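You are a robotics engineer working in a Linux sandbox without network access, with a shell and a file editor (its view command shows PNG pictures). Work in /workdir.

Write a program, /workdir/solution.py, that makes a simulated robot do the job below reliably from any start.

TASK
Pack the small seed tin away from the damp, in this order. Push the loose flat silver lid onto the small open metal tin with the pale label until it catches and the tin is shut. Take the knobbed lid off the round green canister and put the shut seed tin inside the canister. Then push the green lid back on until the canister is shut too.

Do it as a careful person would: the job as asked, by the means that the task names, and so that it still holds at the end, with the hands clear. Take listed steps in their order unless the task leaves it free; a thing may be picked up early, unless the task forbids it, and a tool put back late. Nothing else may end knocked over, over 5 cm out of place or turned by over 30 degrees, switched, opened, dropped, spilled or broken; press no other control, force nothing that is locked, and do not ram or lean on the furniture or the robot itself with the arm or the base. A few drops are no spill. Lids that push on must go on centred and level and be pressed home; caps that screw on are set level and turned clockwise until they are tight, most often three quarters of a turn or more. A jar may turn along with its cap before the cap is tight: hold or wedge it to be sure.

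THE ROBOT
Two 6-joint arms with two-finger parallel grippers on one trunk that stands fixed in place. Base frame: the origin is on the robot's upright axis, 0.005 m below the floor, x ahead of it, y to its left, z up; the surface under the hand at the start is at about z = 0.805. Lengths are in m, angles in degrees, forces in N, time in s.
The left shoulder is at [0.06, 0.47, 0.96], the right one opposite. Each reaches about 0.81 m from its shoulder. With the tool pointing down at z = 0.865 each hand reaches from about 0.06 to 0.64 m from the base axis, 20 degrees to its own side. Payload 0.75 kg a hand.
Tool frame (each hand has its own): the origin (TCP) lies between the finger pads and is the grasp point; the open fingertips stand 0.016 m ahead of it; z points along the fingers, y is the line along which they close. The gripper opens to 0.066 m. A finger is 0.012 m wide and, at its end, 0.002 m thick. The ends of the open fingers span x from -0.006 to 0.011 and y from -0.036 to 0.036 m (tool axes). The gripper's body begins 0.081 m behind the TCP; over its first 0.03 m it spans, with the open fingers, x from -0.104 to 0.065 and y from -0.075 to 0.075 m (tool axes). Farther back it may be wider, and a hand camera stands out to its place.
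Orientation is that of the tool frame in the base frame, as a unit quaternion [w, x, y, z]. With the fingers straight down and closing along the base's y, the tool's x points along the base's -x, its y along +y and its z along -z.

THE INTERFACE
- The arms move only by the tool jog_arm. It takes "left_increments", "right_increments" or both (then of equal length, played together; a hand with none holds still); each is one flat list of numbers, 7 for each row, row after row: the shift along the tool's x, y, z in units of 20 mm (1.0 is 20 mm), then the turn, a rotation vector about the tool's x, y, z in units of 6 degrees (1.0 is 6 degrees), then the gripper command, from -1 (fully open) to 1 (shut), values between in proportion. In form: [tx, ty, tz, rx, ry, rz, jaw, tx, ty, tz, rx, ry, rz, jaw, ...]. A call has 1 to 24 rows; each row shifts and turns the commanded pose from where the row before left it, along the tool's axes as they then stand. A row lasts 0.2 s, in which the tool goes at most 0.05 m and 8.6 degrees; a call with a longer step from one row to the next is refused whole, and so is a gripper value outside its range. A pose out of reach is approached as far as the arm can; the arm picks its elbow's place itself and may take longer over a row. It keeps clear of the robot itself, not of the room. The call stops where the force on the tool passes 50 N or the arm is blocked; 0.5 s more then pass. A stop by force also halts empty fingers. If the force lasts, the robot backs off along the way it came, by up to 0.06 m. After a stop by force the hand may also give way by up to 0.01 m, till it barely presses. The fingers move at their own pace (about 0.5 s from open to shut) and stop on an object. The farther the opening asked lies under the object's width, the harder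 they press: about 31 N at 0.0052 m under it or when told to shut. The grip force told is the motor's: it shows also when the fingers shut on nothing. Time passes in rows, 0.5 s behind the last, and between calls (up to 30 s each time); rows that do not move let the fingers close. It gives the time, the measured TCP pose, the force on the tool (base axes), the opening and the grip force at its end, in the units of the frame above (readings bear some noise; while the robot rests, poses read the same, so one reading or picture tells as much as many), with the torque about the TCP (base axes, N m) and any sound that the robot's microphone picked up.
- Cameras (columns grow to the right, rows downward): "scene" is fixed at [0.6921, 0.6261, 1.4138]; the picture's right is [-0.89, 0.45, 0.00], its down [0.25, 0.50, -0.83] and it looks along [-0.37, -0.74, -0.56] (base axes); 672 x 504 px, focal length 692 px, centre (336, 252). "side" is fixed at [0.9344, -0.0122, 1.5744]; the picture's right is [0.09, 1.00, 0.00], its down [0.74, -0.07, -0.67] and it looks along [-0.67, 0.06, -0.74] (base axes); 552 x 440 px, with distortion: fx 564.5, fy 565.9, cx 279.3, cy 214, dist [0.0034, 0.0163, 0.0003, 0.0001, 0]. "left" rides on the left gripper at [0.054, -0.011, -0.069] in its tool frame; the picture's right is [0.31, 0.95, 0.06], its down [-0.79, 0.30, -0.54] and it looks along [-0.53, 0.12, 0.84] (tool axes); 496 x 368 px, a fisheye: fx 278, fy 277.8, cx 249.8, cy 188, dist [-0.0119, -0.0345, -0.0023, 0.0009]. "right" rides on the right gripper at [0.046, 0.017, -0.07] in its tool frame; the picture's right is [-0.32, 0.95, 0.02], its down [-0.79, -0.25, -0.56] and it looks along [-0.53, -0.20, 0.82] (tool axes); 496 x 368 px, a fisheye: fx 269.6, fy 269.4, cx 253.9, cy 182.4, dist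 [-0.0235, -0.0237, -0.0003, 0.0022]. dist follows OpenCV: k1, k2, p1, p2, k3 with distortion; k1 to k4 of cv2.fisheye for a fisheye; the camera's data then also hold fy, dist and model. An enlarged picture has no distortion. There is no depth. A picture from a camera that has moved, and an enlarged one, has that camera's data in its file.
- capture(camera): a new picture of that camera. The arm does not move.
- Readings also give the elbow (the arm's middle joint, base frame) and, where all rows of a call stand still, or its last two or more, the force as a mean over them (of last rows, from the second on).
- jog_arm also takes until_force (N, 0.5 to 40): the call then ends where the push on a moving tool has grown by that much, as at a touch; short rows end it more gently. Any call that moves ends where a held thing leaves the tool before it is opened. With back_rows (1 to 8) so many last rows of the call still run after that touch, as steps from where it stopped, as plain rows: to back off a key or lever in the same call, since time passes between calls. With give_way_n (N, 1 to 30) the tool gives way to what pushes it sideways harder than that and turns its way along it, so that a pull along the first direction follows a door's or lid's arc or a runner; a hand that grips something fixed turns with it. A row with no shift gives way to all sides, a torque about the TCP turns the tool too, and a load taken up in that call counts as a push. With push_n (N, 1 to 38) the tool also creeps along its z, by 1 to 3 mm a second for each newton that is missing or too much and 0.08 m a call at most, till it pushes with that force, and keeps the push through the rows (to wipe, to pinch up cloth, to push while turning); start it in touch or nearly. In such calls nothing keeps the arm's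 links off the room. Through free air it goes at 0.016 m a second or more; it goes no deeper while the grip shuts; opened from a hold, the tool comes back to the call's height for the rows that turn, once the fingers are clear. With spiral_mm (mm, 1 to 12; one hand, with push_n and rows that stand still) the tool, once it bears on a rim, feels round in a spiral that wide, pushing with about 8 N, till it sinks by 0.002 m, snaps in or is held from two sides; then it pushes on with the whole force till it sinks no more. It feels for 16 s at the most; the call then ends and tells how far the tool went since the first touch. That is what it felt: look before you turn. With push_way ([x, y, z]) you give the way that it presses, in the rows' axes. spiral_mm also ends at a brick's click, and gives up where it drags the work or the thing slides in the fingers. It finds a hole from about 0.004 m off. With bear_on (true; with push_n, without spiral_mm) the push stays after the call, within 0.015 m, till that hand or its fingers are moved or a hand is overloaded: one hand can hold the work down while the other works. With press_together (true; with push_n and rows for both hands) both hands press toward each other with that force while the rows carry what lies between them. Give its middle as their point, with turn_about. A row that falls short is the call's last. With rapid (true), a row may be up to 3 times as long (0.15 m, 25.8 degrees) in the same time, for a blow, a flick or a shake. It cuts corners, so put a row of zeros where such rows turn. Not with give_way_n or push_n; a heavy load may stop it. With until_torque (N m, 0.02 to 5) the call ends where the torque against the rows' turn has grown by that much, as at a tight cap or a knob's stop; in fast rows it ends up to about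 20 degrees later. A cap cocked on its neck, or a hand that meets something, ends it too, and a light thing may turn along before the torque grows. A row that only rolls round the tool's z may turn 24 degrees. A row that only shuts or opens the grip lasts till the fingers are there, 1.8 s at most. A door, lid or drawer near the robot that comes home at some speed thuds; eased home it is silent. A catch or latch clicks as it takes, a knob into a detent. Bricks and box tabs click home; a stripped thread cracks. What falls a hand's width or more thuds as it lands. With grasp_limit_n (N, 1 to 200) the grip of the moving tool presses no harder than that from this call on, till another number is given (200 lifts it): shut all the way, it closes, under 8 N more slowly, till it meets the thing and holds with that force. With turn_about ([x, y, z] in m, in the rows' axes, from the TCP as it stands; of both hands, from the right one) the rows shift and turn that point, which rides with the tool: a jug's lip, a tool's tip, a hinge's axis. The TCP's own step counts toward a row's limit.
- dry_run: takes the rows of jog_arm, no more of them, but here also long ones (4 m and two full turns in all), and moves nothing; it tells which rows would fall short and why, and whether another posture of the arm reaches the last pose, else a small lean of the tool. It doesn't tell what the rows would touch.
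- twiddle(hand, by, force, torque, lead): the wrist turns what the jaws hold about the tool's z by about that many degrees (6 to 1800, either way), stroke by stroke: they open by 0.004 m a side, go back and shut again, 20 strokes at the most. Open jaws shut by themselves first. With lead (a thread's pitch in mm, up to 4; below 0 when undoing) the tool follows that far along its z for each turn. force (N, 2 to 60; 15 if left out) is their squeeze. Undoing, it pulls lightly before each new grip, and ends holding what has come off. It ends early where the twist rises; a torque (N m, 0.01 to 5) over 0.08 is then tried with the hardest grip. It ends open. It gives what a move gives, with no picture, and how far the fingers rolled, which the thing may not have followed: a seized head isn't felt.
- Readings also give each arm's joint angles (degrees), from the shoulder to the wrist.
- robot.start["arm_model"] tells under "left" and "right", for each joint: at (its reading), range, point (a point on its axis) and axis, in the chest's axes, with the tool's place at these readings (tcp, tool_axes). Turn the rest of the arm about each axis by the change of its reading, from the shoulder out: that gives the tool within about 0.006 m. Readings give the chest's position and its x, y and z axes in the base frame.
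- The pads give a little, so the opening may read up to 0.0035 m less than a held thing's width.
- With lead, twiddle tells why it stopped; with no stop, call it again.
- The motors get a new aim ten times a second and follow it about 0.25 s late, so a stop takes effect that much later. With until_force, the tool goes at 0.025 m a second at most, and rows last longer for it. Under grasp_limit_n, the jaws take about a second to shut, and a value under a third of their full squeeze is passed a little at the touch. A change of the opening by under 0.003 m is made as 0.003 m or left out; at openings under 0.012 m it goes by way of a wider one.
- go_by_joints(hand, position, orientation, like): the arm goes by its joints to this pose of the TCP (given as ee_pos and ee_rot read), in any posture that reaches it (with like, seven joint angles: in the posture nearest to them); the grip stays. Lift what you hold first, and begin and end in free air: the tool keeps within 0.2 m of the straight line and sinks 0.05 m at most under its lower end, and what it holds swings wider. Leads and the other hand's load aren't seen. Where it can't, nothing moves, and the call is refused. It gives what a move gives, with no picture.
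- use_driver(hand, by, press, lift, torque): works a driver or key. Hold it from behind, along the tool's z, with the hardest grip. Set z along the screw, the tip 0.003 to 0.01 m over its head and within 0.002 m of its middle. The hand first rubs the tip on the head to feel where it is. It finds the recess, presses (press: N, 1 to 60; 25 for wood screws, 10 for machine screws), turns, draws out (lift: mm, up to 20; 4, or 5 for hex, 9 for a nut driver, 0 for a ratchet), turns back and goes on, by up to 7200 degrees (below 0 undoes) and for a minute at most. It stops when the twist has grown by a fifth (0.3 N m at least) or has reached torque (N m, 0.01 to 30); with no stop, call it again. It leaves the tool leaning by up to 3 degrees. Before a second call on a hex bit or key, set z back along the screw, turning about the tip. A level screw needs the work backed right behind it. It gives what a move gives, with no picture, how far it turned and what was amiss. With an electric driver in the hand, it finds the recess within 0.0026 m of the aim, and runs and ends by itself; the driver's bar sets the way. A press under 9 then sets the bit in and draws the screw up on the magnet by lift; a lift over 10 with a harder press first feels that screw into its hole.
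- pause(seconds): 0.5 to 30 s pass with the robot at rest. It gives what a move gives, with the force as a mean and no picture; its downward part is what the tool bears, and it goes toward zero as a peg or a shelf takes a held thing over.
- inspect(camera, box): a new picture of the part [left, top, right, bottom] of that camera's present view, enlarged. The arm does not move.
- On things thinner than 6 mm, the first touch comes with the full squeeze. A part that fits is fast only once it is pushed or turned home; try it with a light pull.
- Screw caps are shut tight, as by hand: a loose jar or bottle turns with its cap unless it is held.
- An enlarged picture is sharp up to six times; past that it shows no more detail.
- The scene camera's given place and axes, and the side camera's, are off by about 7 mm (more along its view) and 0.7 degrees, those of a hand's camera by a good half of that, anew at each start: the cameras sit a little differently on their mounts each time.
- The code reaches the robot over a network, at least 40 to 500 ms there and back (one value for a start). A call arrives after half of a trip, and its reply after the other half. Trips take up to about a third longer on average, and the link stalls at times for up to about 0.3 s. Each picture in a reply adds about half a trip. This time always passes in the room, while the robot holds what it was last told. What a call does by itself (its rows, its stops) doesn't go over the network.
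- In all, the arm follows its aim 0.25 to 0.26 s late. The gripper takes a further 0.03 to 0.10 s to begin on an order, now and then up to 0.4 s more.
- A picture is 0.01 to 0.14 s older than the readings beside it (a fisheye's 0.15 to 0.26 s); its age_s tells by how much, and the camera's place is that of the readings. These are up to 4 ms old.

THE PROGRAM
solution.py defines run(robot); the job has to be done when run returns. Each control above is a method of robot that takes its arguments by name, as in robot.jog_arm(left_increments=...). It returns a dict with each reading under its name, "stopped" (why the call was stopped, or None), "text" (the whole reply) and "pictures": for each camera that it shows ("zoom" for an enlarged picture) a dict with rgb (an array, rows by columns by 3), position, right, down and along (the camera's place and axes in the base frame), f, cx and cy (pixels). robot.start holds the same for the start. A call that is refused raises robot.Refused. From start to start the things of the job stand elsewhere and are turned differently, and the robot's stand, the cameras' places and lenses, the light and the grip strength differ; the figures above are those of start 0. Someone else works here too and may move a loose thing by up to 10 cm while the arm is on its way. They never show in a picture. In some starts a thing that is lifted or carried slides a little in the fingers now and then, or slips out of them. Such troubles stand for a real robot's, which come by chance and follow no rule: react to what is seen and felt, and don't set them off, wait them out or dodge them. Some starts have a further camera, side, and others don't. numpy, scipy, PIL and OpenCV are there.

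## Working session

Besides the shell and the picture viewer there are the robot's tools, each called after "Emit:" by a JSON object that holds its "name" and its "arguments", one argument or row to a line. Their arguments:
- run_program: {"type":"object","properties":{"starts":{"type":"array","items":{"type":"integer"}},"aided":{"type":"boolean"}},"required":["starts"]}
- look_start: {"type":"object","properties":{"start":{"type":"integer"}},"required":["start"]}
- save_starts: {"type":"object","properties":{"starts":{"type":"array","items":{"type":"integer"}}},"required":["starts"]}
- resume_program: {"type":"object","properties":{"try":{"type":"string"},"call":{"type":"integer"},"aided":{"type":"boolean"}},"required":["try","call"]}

Start 0 reads:
time_s: 0.0
left_ee_pos: [0.2649, 0.1188, 1.0809]
left_ee_rot: [-0.004, 0.001, 1.0, 0.006]
left_contact_force: [0.0, 0.2, -0.1]
left_ft_torque: [-0.05, -0.04, -0.01]
left_grip_width: 0.066
left_finger_force: 0.1
left_joint angles: [59.7, 10.1, 0.0, 73.1, 0.0, 97.6, 59.6]
left_elbow: [0.1159, 0.3739, 1.2451]
right_ee_pos: [0.2707, -0.1054, 1.1163]
right_ee_rot: [-0.003, 0.0, 1.0, -0.006]
right_contact_force: [0.6, -0.7, -0.6]
right_ft_torque: [0.0, 0.01, 0.0]
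right_grip_width: 0.066
right_finger_force: 0.0
right_joint angles: [60.0, 15.0, 0.0, 59.2, 0.0, 106.6, 59.9]
right_elbow: [0.1281, -0.3531, 1.234]
chest position: [-0.0001, 0.0001, 0.96]
chest axes: [[1.0, -0.0005, 0.0], [0.0005, 1.0, 0.0], [0.0, 0.0, 1.0]]
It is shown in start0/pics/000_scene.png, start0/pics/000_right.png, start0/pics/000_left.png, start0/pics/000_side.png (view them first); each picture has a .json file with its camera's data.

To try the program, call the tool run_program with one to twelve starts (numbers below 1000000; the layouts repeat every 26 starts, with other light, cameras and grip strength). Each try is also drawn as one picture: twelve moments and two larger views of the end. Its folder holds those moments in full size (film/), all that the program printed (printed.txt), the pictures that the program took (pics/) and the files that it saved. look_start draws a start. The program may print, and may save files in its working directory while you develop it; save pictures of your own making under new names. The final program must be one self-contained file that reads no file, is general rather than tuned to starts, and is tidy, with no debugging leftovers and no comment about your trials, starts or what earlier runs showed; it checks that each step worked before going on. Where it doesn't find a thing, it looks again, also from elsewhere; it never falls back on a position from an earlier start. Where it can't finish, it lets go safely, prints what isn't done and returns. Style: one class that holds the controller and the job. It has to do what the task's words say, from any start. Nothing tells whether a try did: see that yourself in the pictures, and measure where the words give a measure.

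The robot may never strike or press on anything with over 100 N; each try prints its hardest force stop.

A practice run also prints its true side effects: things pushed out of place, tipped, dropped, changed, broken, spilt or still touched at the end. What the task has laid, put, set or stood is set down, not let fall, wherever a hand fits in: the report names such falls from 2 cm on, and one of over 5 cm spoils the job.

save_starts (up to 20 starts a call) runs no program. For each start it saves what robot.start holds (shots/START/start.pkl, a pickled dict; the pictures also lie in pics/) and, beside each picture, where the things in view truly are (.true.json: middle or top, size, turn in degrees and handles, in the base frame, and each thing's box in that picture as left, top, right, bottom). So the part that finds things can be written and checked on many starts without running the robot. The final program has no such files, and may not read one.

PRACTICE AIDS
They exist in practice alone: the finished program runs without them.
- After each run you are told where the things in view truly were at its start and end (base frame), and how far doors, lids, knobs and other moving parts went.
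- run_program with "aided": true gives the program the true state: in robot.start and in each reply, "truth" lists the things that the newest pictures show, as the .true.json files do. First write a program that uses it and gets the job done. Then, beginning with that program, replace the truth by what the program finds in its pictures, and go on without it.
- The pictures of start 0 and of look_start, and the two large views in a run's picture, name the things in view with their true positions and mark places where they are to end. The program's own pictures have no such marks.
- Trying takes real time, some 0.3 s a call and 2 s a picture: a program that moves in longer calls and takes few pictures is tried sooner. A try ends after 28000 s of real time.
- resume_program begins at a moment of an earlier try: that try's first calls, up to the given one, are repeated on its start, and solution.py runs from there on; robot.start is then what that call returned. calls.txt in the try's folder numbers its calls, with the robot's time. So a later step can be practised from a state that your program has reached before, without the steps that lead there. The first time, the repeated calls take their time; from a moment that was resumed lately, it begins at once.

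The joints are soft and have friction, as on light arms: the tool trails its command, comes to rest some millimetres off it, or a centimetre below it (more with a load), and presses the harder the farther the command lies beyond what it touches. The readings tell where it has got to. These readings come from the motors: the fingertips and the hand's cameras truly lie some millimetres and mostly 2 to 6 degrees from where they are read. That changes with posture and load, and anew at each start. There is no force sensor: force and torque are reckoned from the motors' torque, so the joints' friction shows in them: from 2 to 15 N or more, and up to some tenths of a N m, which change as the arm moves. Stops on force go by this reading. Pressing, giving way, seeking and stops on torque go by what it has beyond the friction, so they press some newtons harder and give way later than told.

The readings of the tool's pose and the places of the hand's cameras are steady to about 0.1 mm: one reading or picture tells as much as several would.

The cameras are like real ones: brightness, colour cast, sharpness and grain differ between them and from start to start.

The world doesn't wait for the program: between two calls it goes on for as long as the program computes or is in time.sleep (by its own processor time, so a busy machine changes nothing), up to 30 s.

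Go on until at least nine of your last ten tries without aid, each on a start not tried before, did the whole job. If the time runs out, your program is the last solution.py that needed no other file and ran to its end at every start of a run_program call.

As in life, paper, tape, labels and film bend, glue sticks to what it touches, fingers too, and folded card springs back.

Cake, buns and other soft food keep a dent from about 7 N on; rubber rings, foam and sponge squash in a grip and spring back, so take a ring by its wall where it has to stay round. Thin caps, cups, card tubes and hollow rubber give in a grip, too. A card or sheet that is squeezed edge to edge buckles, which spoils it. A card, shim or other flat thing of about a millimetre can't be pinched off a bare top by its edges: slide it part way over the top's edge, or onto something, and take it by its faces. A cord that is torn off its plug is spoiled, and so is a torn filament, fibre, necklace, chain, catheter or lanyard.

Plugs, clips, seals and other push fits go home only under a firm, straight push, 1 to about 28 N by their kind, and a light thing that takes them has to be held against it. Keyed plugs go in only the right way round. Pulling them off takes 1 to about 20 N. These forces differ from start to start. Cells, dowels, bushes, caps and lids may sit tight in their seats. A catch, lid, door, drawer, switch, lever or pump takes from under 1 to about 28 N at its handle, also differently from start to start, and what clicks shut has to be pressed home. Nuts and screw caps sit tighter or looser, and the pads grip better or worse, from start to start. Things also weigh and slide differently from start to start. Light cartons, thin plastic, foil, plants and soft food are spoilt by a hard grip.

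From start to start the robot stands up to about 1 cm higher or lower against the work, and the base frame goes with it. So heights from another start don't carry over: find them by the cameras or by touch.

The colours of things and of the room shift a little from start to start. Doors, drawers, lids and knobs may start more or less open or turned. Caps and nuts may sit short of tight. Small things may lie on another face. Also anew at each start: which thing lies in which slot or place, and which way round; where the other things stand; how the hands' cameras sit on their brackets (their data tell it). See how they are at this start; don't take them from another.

```bash
cd /workdir; ls -laR . | head -60; for f in start0/pics/*.json; do echo $f; cat $f; echo; done; nproc; python3 -c "import cv2, scipy, numpy; print(cv2.__version__, scipy.__version__, numpy.__version__)"
```

```text
.:
total 16
drwxr-xr-x  4 agent agent 4096 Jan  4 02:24 .
drwxr-xr-x 22 root  root  4096 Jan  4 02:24 ..
drwxr-xr-x  2 agent agent 4096 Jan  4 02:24 pics
drwxr-xr-x  3 agent agent 4096 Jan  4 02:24 start0

./pics:
total 8
drwxr-xr-x 2 agent agent 4096 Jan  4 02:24 .
drwxr-xr-x 4 agent agent 4096 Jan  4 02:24 ..

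./start0:
total 12
drwxr-xr-x 3 agent agent 4096 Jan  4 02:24 .
drwxr-xr-x 4 agent agent 4096 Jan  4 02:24 ..
drwxr-xr-x 2 agent agent 4096 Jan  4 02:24 pics

./start0/pics:
total 1216
drwxr-xr-x 2 agent agent   4096 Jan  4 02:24 .
drwxr-xr-x 3 agent agent   4096 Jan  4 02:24 ..
-rw-r--r-- 1 agent agent    275 Jan  1  1970 000_left.json
-rw-r--r-- 1 agent agent 220894 Jan  1  1970 000_left.png
-rw-r--r-- 1 agent agent    276 Jan  1  1970 000_right.json
-rw-r--r-- 1 agent agent 209984 Jan  1  1970 000_right.png
-rw-r--r-- 1 agent agent    196 Jan  1  1970 000_scene.json
-rw-r--r-- 1 agent agent 490075 Jan  1  1970 000_scene.png
-rw-r--r-- 1 agent agent    275 Jan  1  1970 000_side.json
-rw-r--r-- 1 agent agent 293806 Jan  1  1970 000_side.png
start0/pics/000_left.json
{"position": [0.212, 0.1067, 1.151], "right": [-0.3115, 0.9489, -0.0496], "down": [0.7938, 0.2885, 0.5355], "along": [0.5224, 0.1274, -0.8431], "f": 278.0, "cx": 249.8, "cy": 188.0, "fy": 277.8, "dist": [-0.0119, -0.0345, -0.0023, 0.0009], "model": "fisheye", "age_s": 0.225}
start0/pics/000_right.json
{"position": [0.2238, -0.0873, 1.1863], "right": [0.3194, 0.9469, -0.038], "down": [0.7901, -0.244, 0.5624], "along": [0.5233, -0.2095, -0.826], "f": 269.6, "cx": 253.9, "cy": 182.4, "fy": 269.4, "dist": [-0.0235, -0.0237, -0.0003, 0.0022], "model": "fisheye", "age_s": 0.207}
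start0/pics/000_scene.json
{"position": [0.6921, 0.6261, 1.4138], "right": [-0.894, 0.4481, 0.0], "down": [0.2518, 0.5025, -0.8271], "along": [-0.3706, -0.7394, -0.562], "f": 692.4, "cx": 336.0, "cy": 252.0, "age_s": 0.036}
start0/pics/000_side.json
{"position": [0.9344, -0.0122, 1.5744], "right": [0.0912, 0.9958, 0.0], "down": [0.7353, -0.0674, -0.6744], "along": [-0.6716, 0.0615, -0.7384], "f": 564.5, "cx": 279.3, "cy": 214.0, "fy": 565.9, "dist": [0.0034, 0.0163, 0.0003, 0.0001, 0], "model": "radial", "age_s": 0.018}
2
4.12.0 1.16.1 2.3.5
```

View /workdir/start0/pics/000_scene.png

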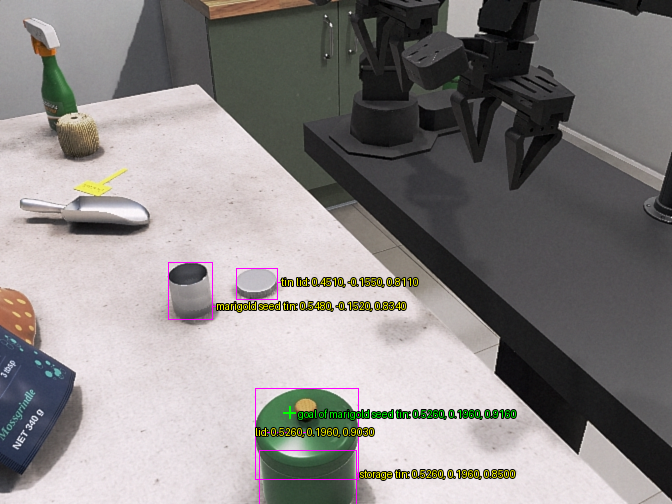

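View /workdir/start0/pics/000_right.png

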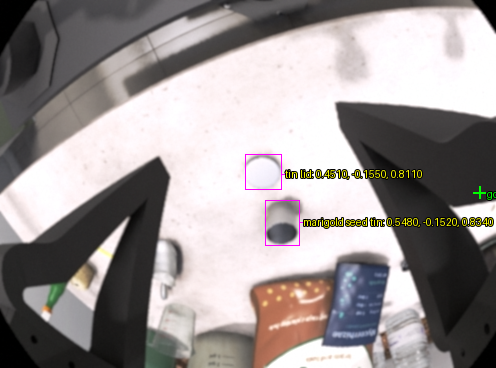

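View /workdir/start0/pics/000_left.png

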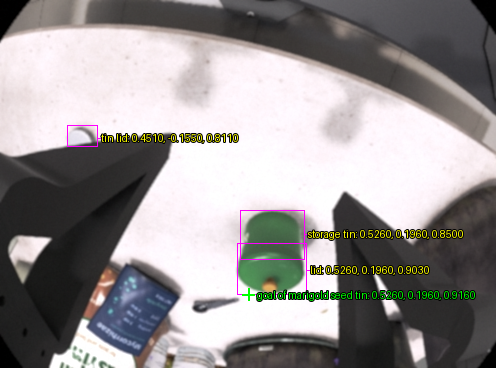

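View /workdir/start0/pics/000_side.png

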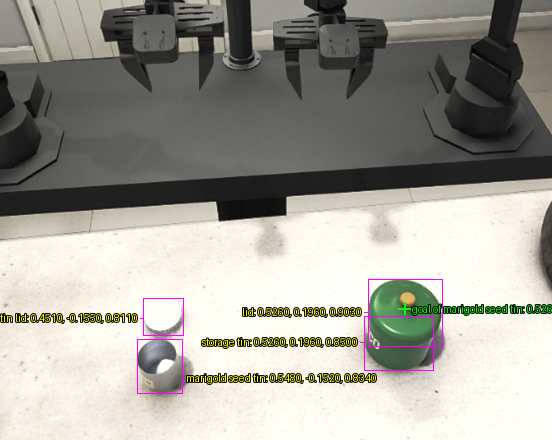

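Emit:
{"name": "save_starts", "arguments": {
  "starts": [0,1,2,3,4,5,6,7,8,9,10,11,12,13,14,15,16,17,18,19]
}}

```text
shots/0: start.pkl, pics/000_scene.true.json, pics/000_right.true.json, pics/000_left.true.json, pics/000_side.true.json
shots/1: start.pkl, pics/000_scene.true.json, pics/000_right.true.json, pics/000_left.true.json, pics/000_side.true.json
shots/2: start.pkl, pics/000_scene.true.json, pics/000_right.true.json, pics/000_left.true.json, pics/000_side.true.json
shots/3: start.pkl, pics/000_scene.true.json, pics/000_right.true.json, pics/000_left.true.json, pics/000_side.true.json
shots/4: start.pkl, pics/000_scene.true.json, pics/000_right.true.json, pics/000_left.true.json, pics/000_side.true.json
shots/5: start.pkl, pics/000_scene.true.json, pics/000_right.true.json, pics/000_left.true.json, pics/000_side.true.json
shots/6: start.pkl, pics/000_scene.true.json, pics/000_right.true.json, pics/000_left.true.json, pics/000_side.true.json
shots/7: start.pkl, pics/000_scene.true.json, pics/000_right.true.json, pics/000_left.true.json, pics/000_side.true.json
shots/8: start.pkl, pics/000_scene.true.json, pics/000_right.true.json, pics/000_left.true.json, pics/000_side.true.json
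shots/9: start.pkl, pics/000_scene.true.json, pics/000_right.true.json, pics/000_left.true.json, pics/000_side.true.json
shots/10: start.pkl, pics/000_scene.true.json, pics/000_right.true.json, pics/000_left.true.json, pics/000_side.true.json
shots/11: start.pkl, pics/000_scene.true.json, pics/000_right.true.json, pics/000_left.true.json, pics/000_side.true.json
shots/12: start.pkl, pics/000_scene.true.json, pics/000_right.true.json, pics/000_left.true.json, pics/000_side.true.json
shots/13: start.pkl, pics/000_scene.true.json, pics/000_right.true.json, pics/000_left.true.json, pics/000_side.true.json
shots/14: start.pkl, pics/000_scene.true.json, pics/000_right.true.json, pics/000_left.true.json, pics/000_side.true.json
shots/15: start.pkl, pics/000_scene.true.json, pics/000_right.true.json, pics/000_left.true.json, pics/000_side.true.json
shots/16: start.pkl, pics/000_scene.true.json, pics/000_right.true.json, pics/000_left.true.json, pics/000_side.true.json
shots/17: start.pkl, pics/000_scene.true.json, pics/000_right.true.json, pics/000_left.true.json, pics/000_side.true.json
shots/18: start.pkl, pics/000_scene.true.json, pics/000_right.true.json, pics/000_left.true.json, pics/000_side.true.json
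shots/19: start.pkl, pics/000_scene.true.json, pics/000_right.true.json, pics/000_left.true.json, pics/000_side.true.json
```

```bash
cd /workdir; ls -R shots/0; cat shots/0/pics/000_scene.true.json; echo; python3 -c "
import pickle
d=pickle.load(open('shots/0/start.pkl','rb'))
for k,v in d.items():
    if k=='pictures':
        for c,p in v.items(): print(c,{a:(b if a!='rgb' else b.shape) for a,b in p.items()})
    else: print(k,repr(v))
"
```

```text
shots/0:
pics
start.pkl

shots/0/pics:
000_left.json
000_left.png
000_left.true.json
000_right.json
000_right.png
000_right.true.json
000_scene.json
000_scene.png
000_scene.true.json
000_side.json
000_side.png
000_side.true.json
{"time_s": 0.0, "things": [{"name": "marigold seed tin", "centre": [0.548, -0.152, 0.834], "size": [0.054, 0.054, 0.058], "yaw": 11.0, "tilt": 0, "foot_top_z": [0.805, 0.863], "box": [168, 262, 212, 319]}, {"name": "storage tin", "centre": [0.526, 0.196, 0.85], "size": [0.096, 0.096, 0.09], "yaw": 8.0, "tilt": 0, "foot_top_z": [0.805, 0.895], "box": [259, 450, 356, 504]}, {"name": "lid", "centre": [0.526, 0.196, 0.903], "size": [0.101, 0.101, 0.044], "yaw": 8.0, "tilt": 0, "foot_top_z": [0.881, 0.925], "handles": [[0.526, 0.196, 0.92]], "box": [255, 388, 358, 479]}, {"name": "tin lid", "centre": [0.451, -0.155, 0.811], "size": [0.06, 0.058, 0.013], "yaw": -57.0, "tilt": 0, "foot_top_z": [0.805, 0.818], "box": [236, 268, 277, 299]}]}
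stopped None
text 'time_s: 0.0\nleft_ee_pos: [0.2649, 0.1188, 1.0809]\nleft_ee_rot: [-0.004, 0.001, 1.0, 0.006]\nleft_contact_force: [0.0, 0.2, -0.1]\nleft_ft_torque: [-0.05, -0.04, -0.01]\nleft_grip_width: 0.066\nleft_finger_force: 0.1\nleft_joint angles: [59.7, 10.1, 0.0, 73.1, 0.0, 97.6, 59.6]\nleft_elbow: [0.1159, 0.3739, 1.2451]\nright_ee_pos: [0.2707, -0.1054, 1.1163]\nright_ee_rot: [-0.003, 0.0, 1.0, -0.006]\nright_contact_force: [0.6, -0.7, -0.6]\nright_ft_torque: [0.0, 0.01, 0.0]\nright_grip_width: 0.066\nright_finger_force: 0.0\nright_joint angles: [60.0, 15.0, 0.0, 59.2, 0.0, 106.6, 59.9]\nright_elbow: [0.1281, -0.3531, 1.234]\nchest position: [-0.0001, 0.0001, 0.96]\nchest axes: [[1.0, -0.0005, 0.0], [0.0005, 1.0, 0.0], [0.0, 0.0, 1.0]]'
time_s 0.0
left_ee_pos [0.2649, 0.1188, 1.0809]
left_ee_rot [-0.004, 0.001, 1.0, 0.006]
left_contact_force [0.0, 0.2, -0.1]
left_ft_torque [-0.05, -0.04, -0.01]
left_grip_width 0.066
left_finger_force 0.1
left_joint angles [59.7, 10.1, 0.0, 73.1, 0.0, 97.6, 59.6]
left_elbow [0.1159, 0.3739, 1.2451]
right_ee_pos [0.2707, -0.1054, 1.1163]
right_ee_rot [-0.003, 0.0, 1.0, -0.006]
right_contact_force [0.6, -0.7, -0.6]
right_ft_torque [0.0, 0.01, 0.0]
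right_grip_width 0.066
right_finger_force 0.0
right_joint angles [60.0, 15.0, 0.0, 59.2, 0.0, 106.6, 59.9]
right_elbow [0.1281, -0.3531, 1.234]
chest position [-0.0001, 0.0001, 0.96]
chest axes [[1.0, -0.0005, 0.0], [0.0005, 1.0, 0.0], [0.0, 0.0, 1.0]]
scene {'position': array([0.6921, 0.6261, 1.4138]), 'right': array([-0.894 ,  0.4481,  0.    ]), 'down': array([ 0.2518,  0.5025, -0.8271]), 'along': array([-0.3706, -0.7394, -0.562 ]), 'f': 692.4, 'cx': 336.0, 'cy': 252.0, 'age_s': 0.036, 'rgb': (504, 672, 3)}
right {'position': array([ 0.2238, -0.0873,  1.1863]), 'right': array([ 0.3194,  0.9469, -0.038 ]), 'down': array([ 0.7901, -0.244 ,  0.5624]), 'along': array([ 0.5233, -0.2095, -0.826 ]), 'f': 269.6, 'cx': 253.9, 'cy': 182.4, 'fy': 269.4, 'dist': array([-0.0235, -0.0237, -0.0003,  0.0022]), 'model': 'fisheye', 'age_s': 0.207, 'rgb': (368, 496, 3)}
left {'position': array([0.212 , 0.1067, 1.151 ]), 'right': array([-0.3115,  0.9489, -0.0496]), 'down': array([0.7938, 0.2885, 0.5355]), 'along': array([ 0.5224,  0.1274, -0.8431]), 'f': 278.0, 'cx': 249.8, 'cy': 188.0, 'fy': 277.8, 'dist': array([-0.0119, -0.0345, -0.0023,  0.0009]), 'model': 'fisheye', 'age_s': 0.225, 'rgb': (368, 496, 3)}
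side {'position': array([ 0.9344, -0.0122,  1.5744]), 'right': array([0.0912, 0.9958, 0.    ]), 'down': array([ 0.7353, -0.0674, -0.6744]), 'along': array([-0.6716,  0.0615, -0.7384]), 'f': 564.5, 'cx': 279.3, 'cy': 214.0, 'fy': 565.9, 'dist': array([0.0034, 0.0163, 0.0003, 0.0001, 0.    ]), 'model': 'radial', 'age_s': 0.018, 'rgb': (440, 552, 3)}
arm_model {'left': {'at': [59.74, 10.11, 0.0, 73.06, 0.02, 97.61, 59.61], 'range': [[-175.0, 175.0], [-104.0, 70.0], [0.0, 0.0], [2.0, 178.0], [-175.0, 175.0], [-105.0, 126.0], [-175.0, 175.0]], 'point': [[0.06, 0.47, -0.048], [0.06, 0.47, 0.0], [0.06, 0.47, 0.0], [0.1161, 0.3739, 0.2849], [0.2162, 0.2023, 0.3087], [0.2662, 0.1166, 0.3205], [0.2654, 0.1178, 0.2158]], 'axis': [[0.0, 0.0, -1.0], [0.8637, 0.5039, 0.0], [0.0, 0.0, 0.0], [0.8637, 0.5039, 0.0], [-0.5004, 0.8576, -0.1189], [0.8638, 0.5039, -0.0004], [0.0072, -0.0115, 0.9999]], 'slides': [False, False, False, False, False, False, False], 'tcp': [0.2648, 0.1189, 0.1208], 'tool_axes': [[-1.0, 0.0015, 0.0064], [0.0016, 0.9999, 0.0115], [-0.0064, 0.0115, -0.9999]]}, 'right': {'at': [59.97, 15.02, 0.0, 59.18, 0.04, 106.58, 59.92], 'range': [[-175.0, 175.0], [-104.0, 70.0], [0.0, 0.0], [2.0, 178.0], [-175.0, 175.0], [-105.0, 126.0], [-175.0, 175.0]], 'point': [[0.06, -0.47, -0.0481], [0.06, -0.47, 0.0], [0.06, -0.47, 0.0], [0.1277, -0.3529, 0.2743], [0.224, -0.1863, 0.3287], [0.2722, -0.1029, 0.356], [0.2714, -0.1041, 0.2512]], 'axis': [[0.0, 0.0, 1.0], [-0.8658, 0.5004, 0.0], [0.0, 0.0, 0.0], [-0.8658, 0.5004, 0.0], [0.4815, 0.8331, 0.2722], [-0.8659, 0.5003, 0.0006], [-0.0074, -0.0115, -0.9999]], 'slides': [False, False, False, False, False, False, False], 'tcp': [0.2708, -0.1052, 0.1562], 'tool_axes': [[-1.0, -0.0003, 0.0066], [-0.0003, 0.9999, -0.0115], [-0.0066, -0.0115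, -0.9999]]}}
```

Emit:
{"name": "save_starts", "arguments": {
  "starts": [20,21,22,23,24,25,26,27,28,29,30,31,32,33,34,35,36,37,38,39]
}}

```text
shots/20: start.pkl, pics/000_scene.true.json, pics/000_right.true.json, pics/000_left.true.json, pics/000_side.true.json
shots/21: start.pkl, pics/000_scene.true.json, pics/000_right.true.json, pics/000_left.true.json, pics/000_side.true.json
shots/22: start.pkl, pics/000_scene.true.json, pics/000_right.true.json, pics/000_left.true.json, pics/000_side.true.json
shots/23: start.pkl, pics/000_scene.true.json, pics/000_right.true.json, pics/000_left.true.json, pics/000_side.true.json
shots/24: start.pkl, pics/000_scene.true.json, pics/000_right.true.json, pics/000_left.true.json, pics/000_side.true.json
shots/25: start.pkl, pics/000_scene.true.json, pics/000_right.true.json, pics/000_left.true.json, pics/000_side.true.json
shots/26: start.pkl, pics/000_scene.true.json, pics/000_right.true.json, pics/000_left.true.json, pics/000_side.true.json
shots/27: start.pkl, pics/000_scene.true.json, pics/000_right.true.json, pics/000_left.true.json, pics/000_side.true.json
shots/28: start.pkl, pics/000_scene.true.json, pics/000_right.true.json, pics/000_left.true.json, pics/000_side.true.json
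shots/29: start.pkl, pics/000_scene.true.json, pics/000_right.true.json, pics/000_left.true.json, pics/000_side.true.json
shots/30: start.pkl, pics/000_scene.true.json, pics/000_right.true.json, pics/000_left.true.json, pics/000_side.true.json
shots/31: start.pkl, pics/000_scene.true.json, pics/000_right.true.json, pics/000_left.true.json, pics/000_side.true.json
shots/32: start.pkl, pics/000_scene.true.json, pics/000_right.true.json, pics/000_left.true.json, pics/000_side.true.json
shots/33: start.pkl, pics/000_scene.true.json, pics/000_right.true.json, pics/000_left.true.json, pics/000_side.true.json
shots/34: start.pkl, pics/000_scene.true.json, pics/000_right.true.json, pics/000_left.true.json, pics/000_side.true.json
shots/35: start.pkl, pics/000_scene.true.json, pics/000_right.true.json, pics/000_left.true.json, pics/000_side.true.json
shots/36: start.pkl, pics/000_scene.true.json, pics/000_right.true.json, pics/000_left.true.json, pics/000_side.true.json
shots/37: start.pkl, pics/000_scene.true.json, pics/000_right.true.json, pics/000_left.true.json, pics/000_side.true.json
shots/38: start.pkl, pics/000_scene.true.json, pics/000_right.true.json, pics/000_left.true.json, pics/000_side.true.json
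shots/39: start.pkl, pics/000_scene.true.json, pics/000_right.true.json, pics/000_left.true.json, pics/000_side.true.json
```

```bash
cd /workdir; mkdir -p dev; cat > dev/tab.py <<'E'
import pickle, json, glob, numpy as np
for s in range(40):
    d=pickle.load(open(f'shots/{s}/start.pkl','rb'))
    T={}
    vis={}
    for c in ['scene','side','left','right']:
        try: j=json.load(open(f'shots/{s}/pics/000_{c}.true.json'))
        except: continue
        vis[c]=len(j['things'])
        for t in j['things']: T[t['name']]=t
    print(s, vis, 'scene',d['pictures']['scene']['position'], d['pictures']['scene']['rgb'].shape, d['left_ee_pos'], d['right_ee_pos'])
    for n,t in T.items(): print('    ',n,t['centre'],t['size'],t['yaw'],t['tilt'],t['foot_top_z'],t.get('handles',''))
E
python3 dev/tab.py
```

```text
0 {'scene': 4, 'side': 4, 'left': 4, 'right': 4} scene [0.6921 0.6261 1.4138] (504, 672, 3) [0.2649, 0.1188, 1.0809] [0.2707, -0.1054, 1.1163]
     marigold seed tin [0.548, -0.152, 0.834] [0.054, 0.054, 0.058] 11.0 0 [0.805, 0.863] 
     storage tin [0.526, 0.196, 0.85] [0.096, 0.096, 0.09] 8.0 0 [0.805, 0.895] 
     lid [0.526, 0.196, 0.903] [0.101, 0.101, 0.044] 8.0 0 [0.881, 0.925] [[0.526, 0.196, 0.92]]
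     tin lid [0.451, -0.155, 0.811] [0.06, 0.058, 0.013] -57.0 0 [0.805, 0.818] 
1 {'scene': 4, 'side': 4, 'left': 4, 'right': 4} scene [0.9213 0.2333 1.5363] (504, 672, 3) [0.302, 0.1859, 1.0848] [0.2886, -0.0322, 1.0822]
     marigold seed tin [0.495, 0.032, 0.837] [0.054, 0.054, 0.058] 107.0 0 [0.808, 0.866] 
     storage tin [0.506, 0.269, 0.853] [0.096, 0.096, 0.09] 97.0 0 [0.808, 0.898] 
     lid [0.506, 0.269, 0.906] [0.101, 0.101, 0.044] 97.0 0 [0.884, 0.928] [[0.506, 0.269, 0.923]]
     tin lid [0.447, -0.145, 0.814] [0.06, 0.058, 0.013] -60.0 0 [0.808, 0.821] 
2 {'scene': 6, 'side': 6, 'left': 6, 'right': 6} scene [ 0.6925 -0.869   1.613 ] (504, 672, 3) [0.2741, 0.0951, 1.0857] [0.3303, -0.7146, 1.0533]
     marigold seed tin [0.492, -0.069, 0.819] [0.054, 0.054, 0.058] -21.0 0 [0.79, 0.848] 
     storage tin [0.381, 0.119, 0.835] [0.096, 0.096, 0.09] -102.0 0 [0.79, 0.88] 
     lid [0.381, 0.119, 0.888] [0.101, 0.101, 0.044] -102.0 0 [0.866, 0.91] [[0.381, 0.119, 0.905]]
     ball of twine [0.706, -0.735, 0.825] [0.073, 0.073, 0.07] -84.0 0 [0.79, 0.86] 
     small spray bottle [0.702, -0.891, 0.902] [0.099, 0.052, 0.225] 116.0 0 [0.79, 1.015] Traceback (most recent call last):
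  File "/workdir/dev/tab.py", line 12, in <module>
    for n,t in T.items(): print('    ',n,t['centre'],t['size'],t['yaw'],t['tilt'],t['foot_top_z'],t.get('handles',''))
                                                     ~^^^^^^^^
KeyError: 'size'
```

```bash
cd /workdir; cat > dev/mont.py <<'E'
import pickle, sys, numpy as np, cv2
def mont(ims, cols, w=None):
    if w:
        ims=[cv2.resize(i,(w,int(i.shape[0]*w/i.shape[1])),interpolation=cv2.INTER_AREA) for i in ims]
    H=max(i.shape[0] for i in ims); W=max(i.shape[1] for i in ims)
    rows=(len(ims)+cols-1)//cols
    M=np.zeros((rows*H,cols*W,3),np.uint8)
    for k,i in enumerate(ims):
        M[(k//cols)*H:(k//cols)*H+i.shape[0],(k%cols)*W:(k%cols)*W+i.shape[1]]=i
    return M
if __name__=='__main__':
    for c in ['scene','side','left','right']:
        ims=[]
        for s in range(20):
            d=pickle.load(open(f'shots/{s}/start.pkl','rb'))
            im=d['pictures'][c]['rgb'][:,:,::-1].copy()
            cv2.putText(im,str(s),(10,40),0,1.2,(0,0,255),2)
            ims.append(im)
        cv2.imwrite(f'dev/m_{c}.png',mont(ims,5,400))
E
python3 dev/mont.py
```

```text
(no output)
```

```bash
cd /workdir; cat > dev/tab.py <<'E'
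import pickle, json, glob, numpy as np
for s in range(40):
    d=pickle.load(open(f'shots/{s}/start.pkl','rb'))
    T={}
    vis={}
    for c in ['scene','side','left','right']:
        try: j=json.load(open(f'shots/{s}/pics/000_{c}.true.json'))
        except: continue
        vis[c]=''.join({'marigold seed tin':'T','storage tin':'C','lid':'G','tin lid':'L'}.get(t['name'],'') for t in j['things'])
        for t in j['things']: T[t['name']]=t
    print(s, list(vis.values()), d['pictures']['scene']['position'], d['left_ee_pos'], d['right_ee_pos'])
    print('    ', ' '.join(f"{n[:7]}{T[n]['centre']}" for n in ['marigold seed tin','tin lid','storage tin'] if n in T), T['tin lid']['size'],T['tin lid']['tilt'],T['storage tin']['size'],T['marigold seed tin']['size'], [ (n,T[n].get('centre',T[n])) for n in T if n not in ['marigold seed tin','tin lid','storage tin','lid']])
E
python3 dev/tab.py
```

```text
0 ['TCGL', 'TCGL', 'TCGL', 'TCGL'] [0.6921 0.6261 1.4138] [0.2649, 0.1188, 1.0809] [0.2707, -0.1054, 1.1163]
     marigol[0.548, -0.152, 0.834] tin lid[0.451, -0.155, 0.811] storage[0.526, 0.196, 0.85] [0.06, 0.058, 0.013] 0 [0.096, 0.096, 0.09] [0.054, 0.054, 0.058] []
1 ['TCGL', 'TCGL', 'TCGL', 'TCGL'] [0.9213 0.2333 1.5363] [0.302, 0.1859, 1.0848] [0.2886, -0.0322, 1.0822]
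     marigol[0.495, 0.032, 0.837] tin lid[0.447, -0.145, 0.814] storage[0.506, 0.269, 0.853] [0.06, 0.058, 0.013] 0 [0.096, 0.096, 0.09] [0.054, 0.054, 0.058] []
2 ['TCG', 'TCG', 'TCG', 'TCG'] [ 0.6925 -0.869   1.613 ] [0.2741, 0.0951, 1.0857] [0.3303, -0.7146, 1.0533]Traceback (most recent call last):
  File "/workdir/dev/tab.py", line 12, in <module>
    print('    ', ' '.join(f"{n[:7]}{T[n]['centre']}" for n in ['marigold seed tin','tin lid','storage tin'] if n in T), T['tin lid']['size'],T['tin lid']['tilt'],T['storage tin']['size'],T['marigold seed tin']['size'], [ (n,T[n].get('centre',T[n])) for n in T if n not in ['marigold seed tin','tin lid','storage tin','lid']])
                                                                                                                         ~^^^^^^^^^^^
KeyError: 'tin lid'
```

View /workdir/dev/m_scene.png

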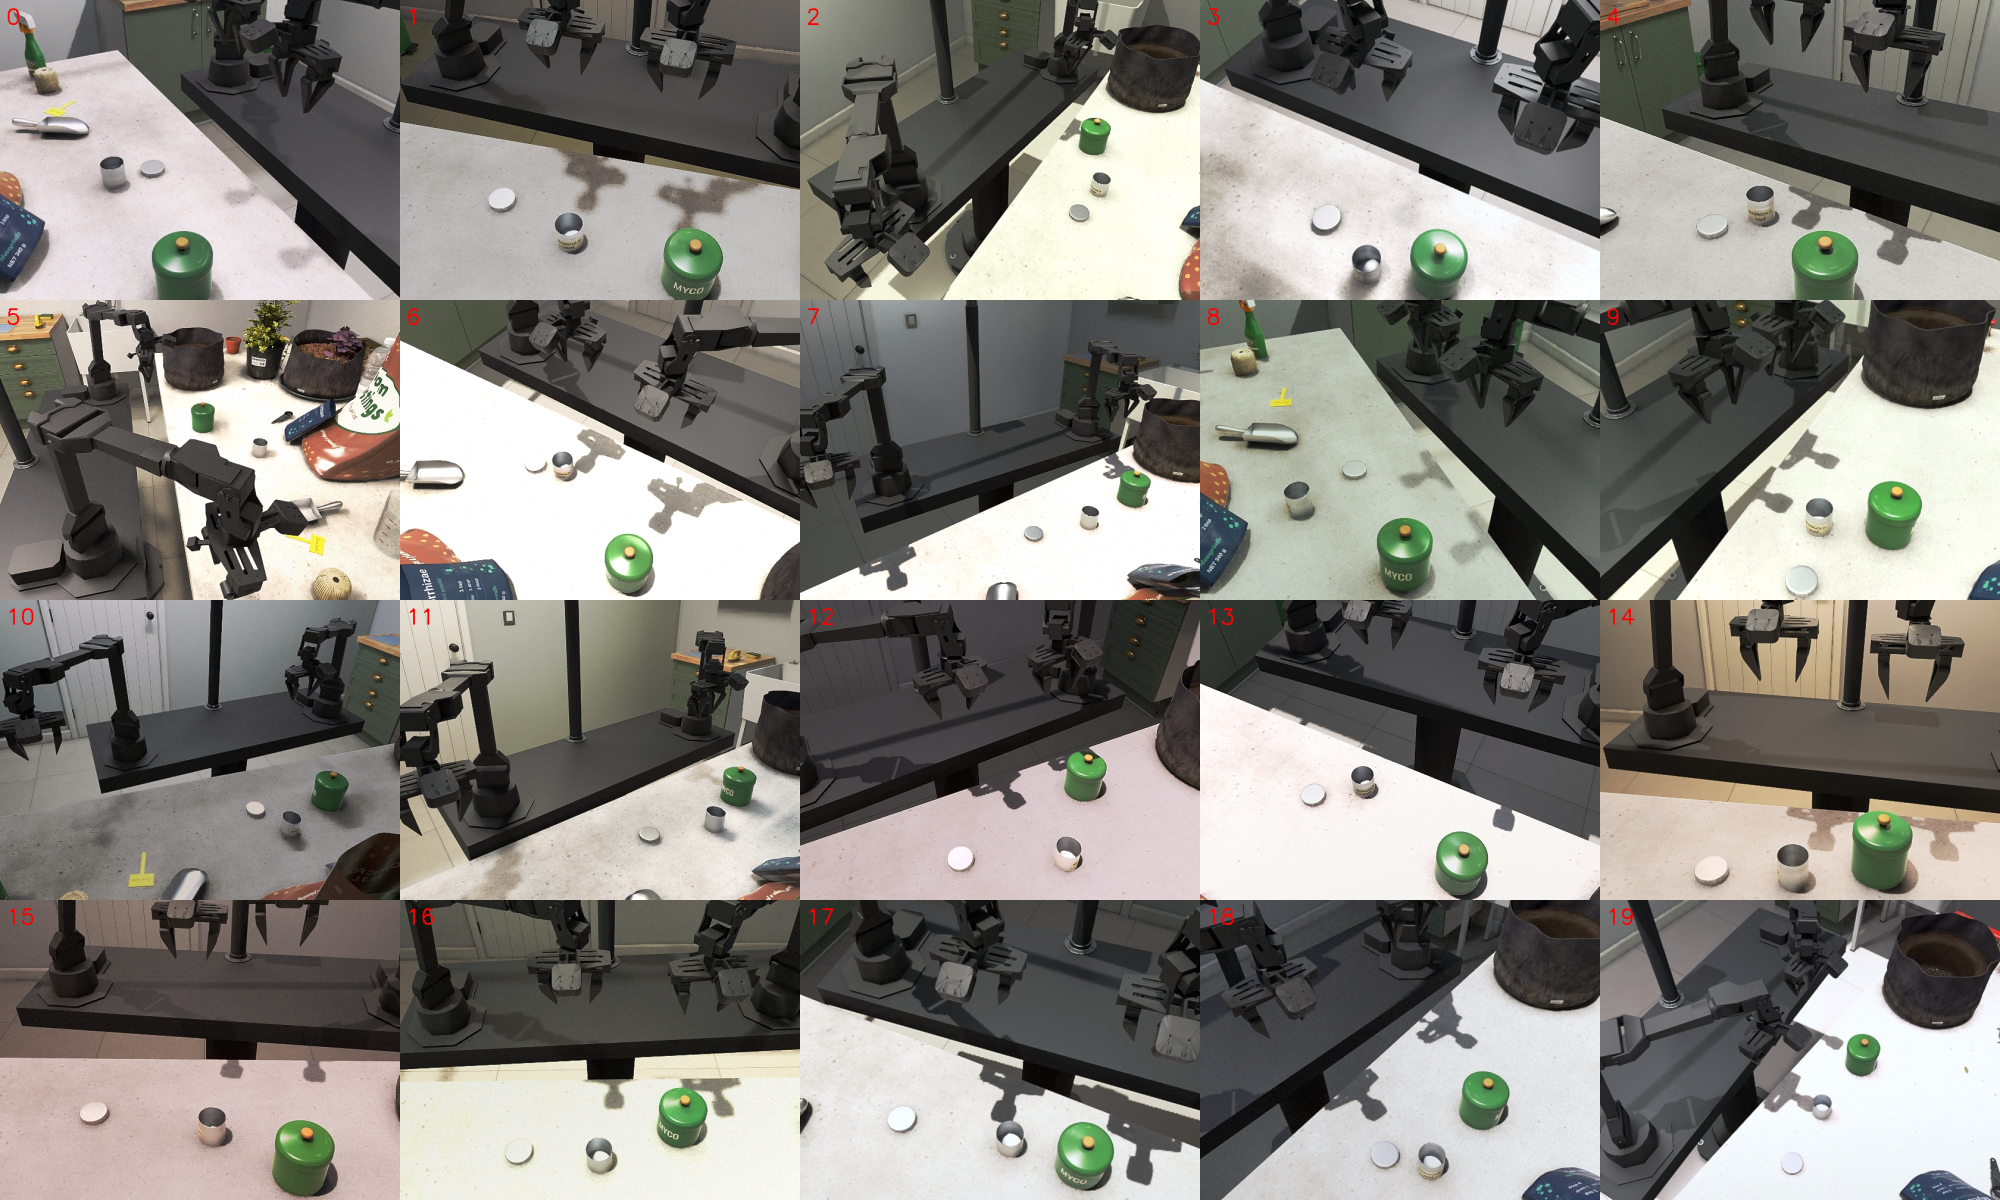

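```bash
cd /workdir; cat shots/2/pics/000_scene.true.json; echo; cat > dev/tab.py <<'E'
import pickle, json, glob, numpy as np
N=['marigold seed tin','tin lid','storage tin']
for s in range(40):
    d=pickle.load(open(f'shots/{s}/start.pkl','rb'))
    T={}
    vis={}
    for c in ['scene','side','left','right']:
        try: j=json.load(open(f'shots/{s}/pics/000_{c}.true.json'))
        except: continue
        vis[c]=''.join({'marigold seed tin':'T','storage tin':'C','lid':'G','tin lid':'L'}.get(t['name'],'') for t in j['things'] if 'box' in t)
        for t in j['things']: T[t['name']]=t
    print(s, ','.join(vis.values()), np.round(d['left_ee_pos'],2), np.round(d['right_ee_pos'],2),' '.join(f"{n[:5]}{T[n]['centre']}" for n in N if n in T), len(T))
E
python3 dev/tab.py
```

```text
{"time_s": 0.0, "things": [{"name": "marigold seed tin", "centre": [0.492, -0.069, 0.819], "size": [0.054, 0.054, 0.058], "yaw": -21.0, "tilt": 0, "foot_top_z": [0.79, 0.848], "box": [487, 289, 522, 332]}, {"name": "storage tin", "centre": [0.381, 0.119, 0.835], "size": [0.096, 0.096, 0.09], "yaw": -102.0, "tilt": 0, "foot_top_z": [0.79, 0.88], "box": [468, 219, 519, 261]}, {"name": "lid", "centre": [0.381, 0.119, 0.888], "size": [0.101, 0.101, 0.044], "yaw": -102.0, "tilt": 0, "foot_top_z": [0.866, 0.91], "handles": [[0.381, 0.119, 0.905]], "box": [472, 198, 523, 234]}, {"name": "ball of twine", "centre": [0.706, -0.735, 0.825], "size": [0.073, 0.073, 0.07], "yaw": -84.0, "tilt": 0, "foot_top_z": [0.79, 0.86]}, {"name": "small spray bottle", "centre": [0.702, -0.891, 0.902], "size": [0.099, 0.052, 0.225], "yaw": 116.0, "tilt": 0, "foot_top_z": [0.79, 1.015]}, {"name": "small spray bottle trigger", "centre": [0.715, -0.918, 0.97], "handles": [[0.718, -0.925, 0.965]], "moves": "turns", "axis":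 [0.9, 0.44, 0.0], "pivot": [0.713, -0.915, 0.993], "now": -0.0, "shut_open": [0.0, 20.0]}]}
0 TCGL,TCGL,CGL,TL [0.26 0.12 1.08] [ 0.27 -0.11  1.12] marig[0.548, -0.152, 0.834] tin l[0.451, -0.155, 0.811] stora[0.526, 0.196, 0.85] 4
1 TCGL,TCGL,CGL,TL [0.3  0.19 1.08] [ 0.29 -0.03  1.08] marig[0.495, 0.032, 0.837] tin l[0.447, -0.145, 0.814] stora[0.506, 0.269, 0.853] 4
2 TCG,TCG,CG,T [0.27 0.1  1.09] [ 0.33 -0.71  1.05] marig[0.492, -0.069, 0.819] stora[0.381, 0.119, 0.835] 6
3 TCGL,TCGL,CGL,TCGL [0.29 0.2  1.11] [ 0.28 -0.07  1.07] marig[0.473, 0.017, 0.825] tin l[0.417, -0.116, 0.802] stora[0.42, 0.135, 0.841] 4
4 TCGL,TCGL,TCG,TL [0.28 0.07 1.07] [ 0.26 -0.12  1.12] marig[0.387, -0.128, 0.825] tin l[0.462, -0.192, 0.803] stora[0.498, 0.066, 0.841] 4
5 TCG,TCGL,CG,L [0.27 0.11 1.08] [ 0.33 -0.72  1.06] marig[0.647, -0.114, 0.833] tin l[0.495, -0.166, 0.811] stora[0.48, 0.124, 0.849] 7
6 TCGL,TCGL,TCGL,TGL [0.31 0.16 1.07] [ 0.28 -0.09  1.07] marig[0.401, -0.06, 0.824] tin l[0.425, -0.14, 0.801] stora[0.538, 0.222, 0.84] 4
7 TCG,TCG,TCG, [0.38 0.29 1.08] [ 0.38 -0.65  1.07] marig[0.539, 0.039, 0.833] stora[0.517, 0.27, 0.849] 9
8 TCGL,TCGL,CGL,TCL [0.27 0.09 1.08] [ 0.26 -0.13  1.08] marig[0.605, -0.1, 0.831] tin l[0.451, -0.154, 0.808] stora[0.478, 0.145, 0.847] 4
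9 TCLG,TCLG,CLG,TCLG [0.28 0.08 1.08] [ 0.27 -0.1   1.08] marig[0.435, -0.036, 0.835] tin l[0.474, -0.164, 0.812] stora[0.561, 0.03, 0.851] 4
10 TCGL,TCGL,CG,TL [0.27 0.12 1.08] [ 0.32 -0.73  1.06] marig[0.589, -0.107, 0.83] tin l[0.475, -0.155, 0.807] stora[0.526, 0.085, 0.846] 8
11 TCGL,TCGL,CGL, [0.32 0.16 1.08] [ 0.36 -0.67  1.07] marig[0.498, 0.009, 0.83] tin l[0.412, -0.17, 0.808] stora[0.451, 0.192, 0.846] 9
12 TCGL,TCGL,CGL,TCGL [0.31 0.17 1.07] [ 0.28 -0.08  1.07] marig[0.575, 0.032, 0.82] tin l[0.456, -0.174, 0.798] stora[0.422, 0.205, 0.836] 4
13 TCGL,TCGL,TCGL,TCGL [0.35 0.22 1.07] [ 0.27 -0.11  1.07] marig[0.492, -0.057, 0.825] tin l[0.56, -0.162, 0.803] stora[0.613, 0.22, 0.841] 4
14 TCGL,TCGL,CGL,TCL [0.26 0.13 1.08] [ 0.27 -0.11  1.1 ] marig[0.479, -0.043, 0.832] tin l[0.492, -0.188, 0.809] stora[0.427, 0.101, 0.848] 4
15 TCLG,TCLG,TCLG,TL [0.27 0.1  1.11] [ 0.28 -0.09  1.07] marig[0.539, -0.013, 0.827] tin l[0.511, -0.27, 0.805] stora[0.609, 0.155, 0.843] 4
16 TCGL,TCGL,TCGL,TCGL [0.32 0.15 1.07] [ 0.27 -0.1   1.07] marig[0.494, -0.063, 0.822] tin l[0.46, -0.237, 0.799] stora[0.425, 0.12, 0.838] 4
17 TCGL,TCGL,TCGL,TCGL [0.3  0.19 1.11] [ 0.27 -0.1   1.07] marig[0.406, -0.001, 0.828] tin l[0.428, -0.234, 0.806] stora[0.401, 0.141, 0.844] 5
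18 TCLG,TCLG,CLG,TL [0.29 0.2  1.14] [ 0.27 -0.1   1.08] marig[0.568, -0.018, 0.839] tin l[0.483, -0.065, 0.816] stora[0.563, 0.165, 0.855] 4
19 TCGL,TCGL,TCGL,TCGL [0.28 0.08 1.08] [ 0.31 -0.17  1.08] marig[0.444, -0.112, 0.832] tin l[0.451, -0.292, 0.81] stora[0.47, 0.102, 0.848] 4
20 TCGL,TCGL,TCGL,TL [0.35 0.23 1.07] [ 0.28 -0.07  1.07] marig[0.441, 0.003, 0.827] tin l[0.418, -0.129, 0.804] stora[0.546, 0.13, 0.843] 5
21 TCG,TCG,TCG, [0.35 0.34 1.08] [ 0.39 -0.63  1.06] marig[0.533, 0.034, 0.83] stora[0.432, 0.278, 0.846] 8
22 TCGL,TCGL,CGL,TCGL [0.31 0.16 1.08] [ 0.28 -0.09  1.08] marig[0.53, -0.099, 0.83] tin l[0.453, -0.215, 0.807] stora[0.454, 0.181, 0.846] 4
23 TCGL,TCGL,TCGL,TGL [0.35 0.23 1.08] [ 0.27 -0.11  1.08] marig[0.499, -0.022, 0.836] tin l[0.56, -0.189, 0.813] stora[0.599, 0.153, 0.852] 6
24 TCGL,TCGL,TCGL,TL [0.31 0.17 1.09] [ 0.26 -0.12  1.08] marig[0.512, -0.085, 0.838] tin l[0.4, -0.194, 0.816] stora[0.496, 0.155, 0.854] 4
25 TCGL,TCGL,TCGL,TCGL [0.28 0.07 1.11] [ 0.27 -0.12  1.11] marig[0.434, -0.107, 0.834] tin l[0.462, -0.242, 0.811] stora[0.464, 0.069, 0.85] 4
26 TCGL,TCGL,CGL,TL [0.31 0.18 1.08] [ 0.34 -0.71  1.07] marig[0.548, -0.152, 0.834] tin l[0.451, -0.155, 0.811] stora[0.526, 0.196, 0.85] 8
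27 TCLG,TCLG,CLG,TCLG [0.28 0.22 1.14] [ 0.29 -0.04  1.08] marig[0.495, 0.032, 0.837] tin l[0.447, -0.145, 0.814] stora[0.506, 0.269, 0.853] 4
28 TCG,TCG,CG,T [0.27 0.1  1.07] [ 0.33 -0.72  1.05] marig[0.492, -0.069, 0.819] stora[0.381, 0.119, 0.835] 6
29 TCGL,TCGL,TCGL,TCGL [0.35 0.22 1.07] [ 0.28 -0.06  1.07] marig[0.473, 0.017, 0.825] tin l[0.417, -0.116, 0.802] stora[0.42, 0.135, 0.841] 4
30 TCLG,TCLG,TCLG,TCLG [0.28 0.09 1.07] [ 0.38 -0.25  1.07] marig[0.387, -0.128, 0.825] tin l[0.462, -0.192, 0.803] stora[0.498, 0.066, 0.841] 5
31 TCGL,TCGL,TCG,TCGL [0.27 0.1  1.12] [ 0.31 -0.17  1.08] marig[0.647, -0.114, 0.833] tin l[0.495, -0.166, 0.811] stora[0.48, 0.124, 0.849] 4
32 TCGL,TCGL,TCGL,TCL [0.33 0.25 1.11] [ 0.29 -0.05  1.07] marig[0.401, -0.06, 0.824] tin l[0.425, -0.141, 0.801] stora[0.538, 0.222, 0.84] 5
33 TCG,TCG,TCG,T [0.42 0.37 1.08] [ 0.38 -0.65  1.07] marig[0.539, 0.039, 0.833] stora[0.517, 0.27, 0.849] 9
34 TCGL,TCGL,CGL,TCL [0.26 0.12 1.08] [ 0.26 -0.13  1.08] marig[0.605, -0.1, 0.831] tin l[0.451, -0.154, 0.808] stora[0.478, 0.145, 0.847] 4
35 TCLG,TCLG,TCG,TCL [0.28 0.08 1.08] [ 0.3  -0.18  1.08] marig[0.435, -0.036, 0.835] tin l[0.474, -0.164, 0.812] stora[0.561, 0.03, 0.851] 4
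36 TCLG,TCLG,CLG,TL [0.27 0.11 1.11] [ 0.31 -0.17  1.08] marig[0.589, -0.107, 0.83] tin l[0.475, -0.155, 0.807] stora[0.526, 0.085, 0.846] 4
37 TCGL,TCGL,TCGL,TCGL [0.26 0.13 1.12] [ 0.28 -0.09  1.08] marig[0.498, 0.009, 0.83] tin l[0.412, -0.17, 0.808] stora[0.451, 0.192, 0.846] 4
38 TCGL,TCGL,CGL,TCGL [0.36 0.22 1.07] [ 0.28 -0.06  1.07] marig[0.575, 0.032, 0.82] tin l[0.456, -0.174, 0.798] stora[0.422, 0.205, 0.836] 5
39 TCGL,TCGL,TCGL,TL [0.31 0.18 1.07] [ 0.28 -0.07  1.07] marig[0.492, -0.057, 0.825] tin l[0.56, -0.162, 0.803] stora[0.613, 0.22, 0.841] 4
```

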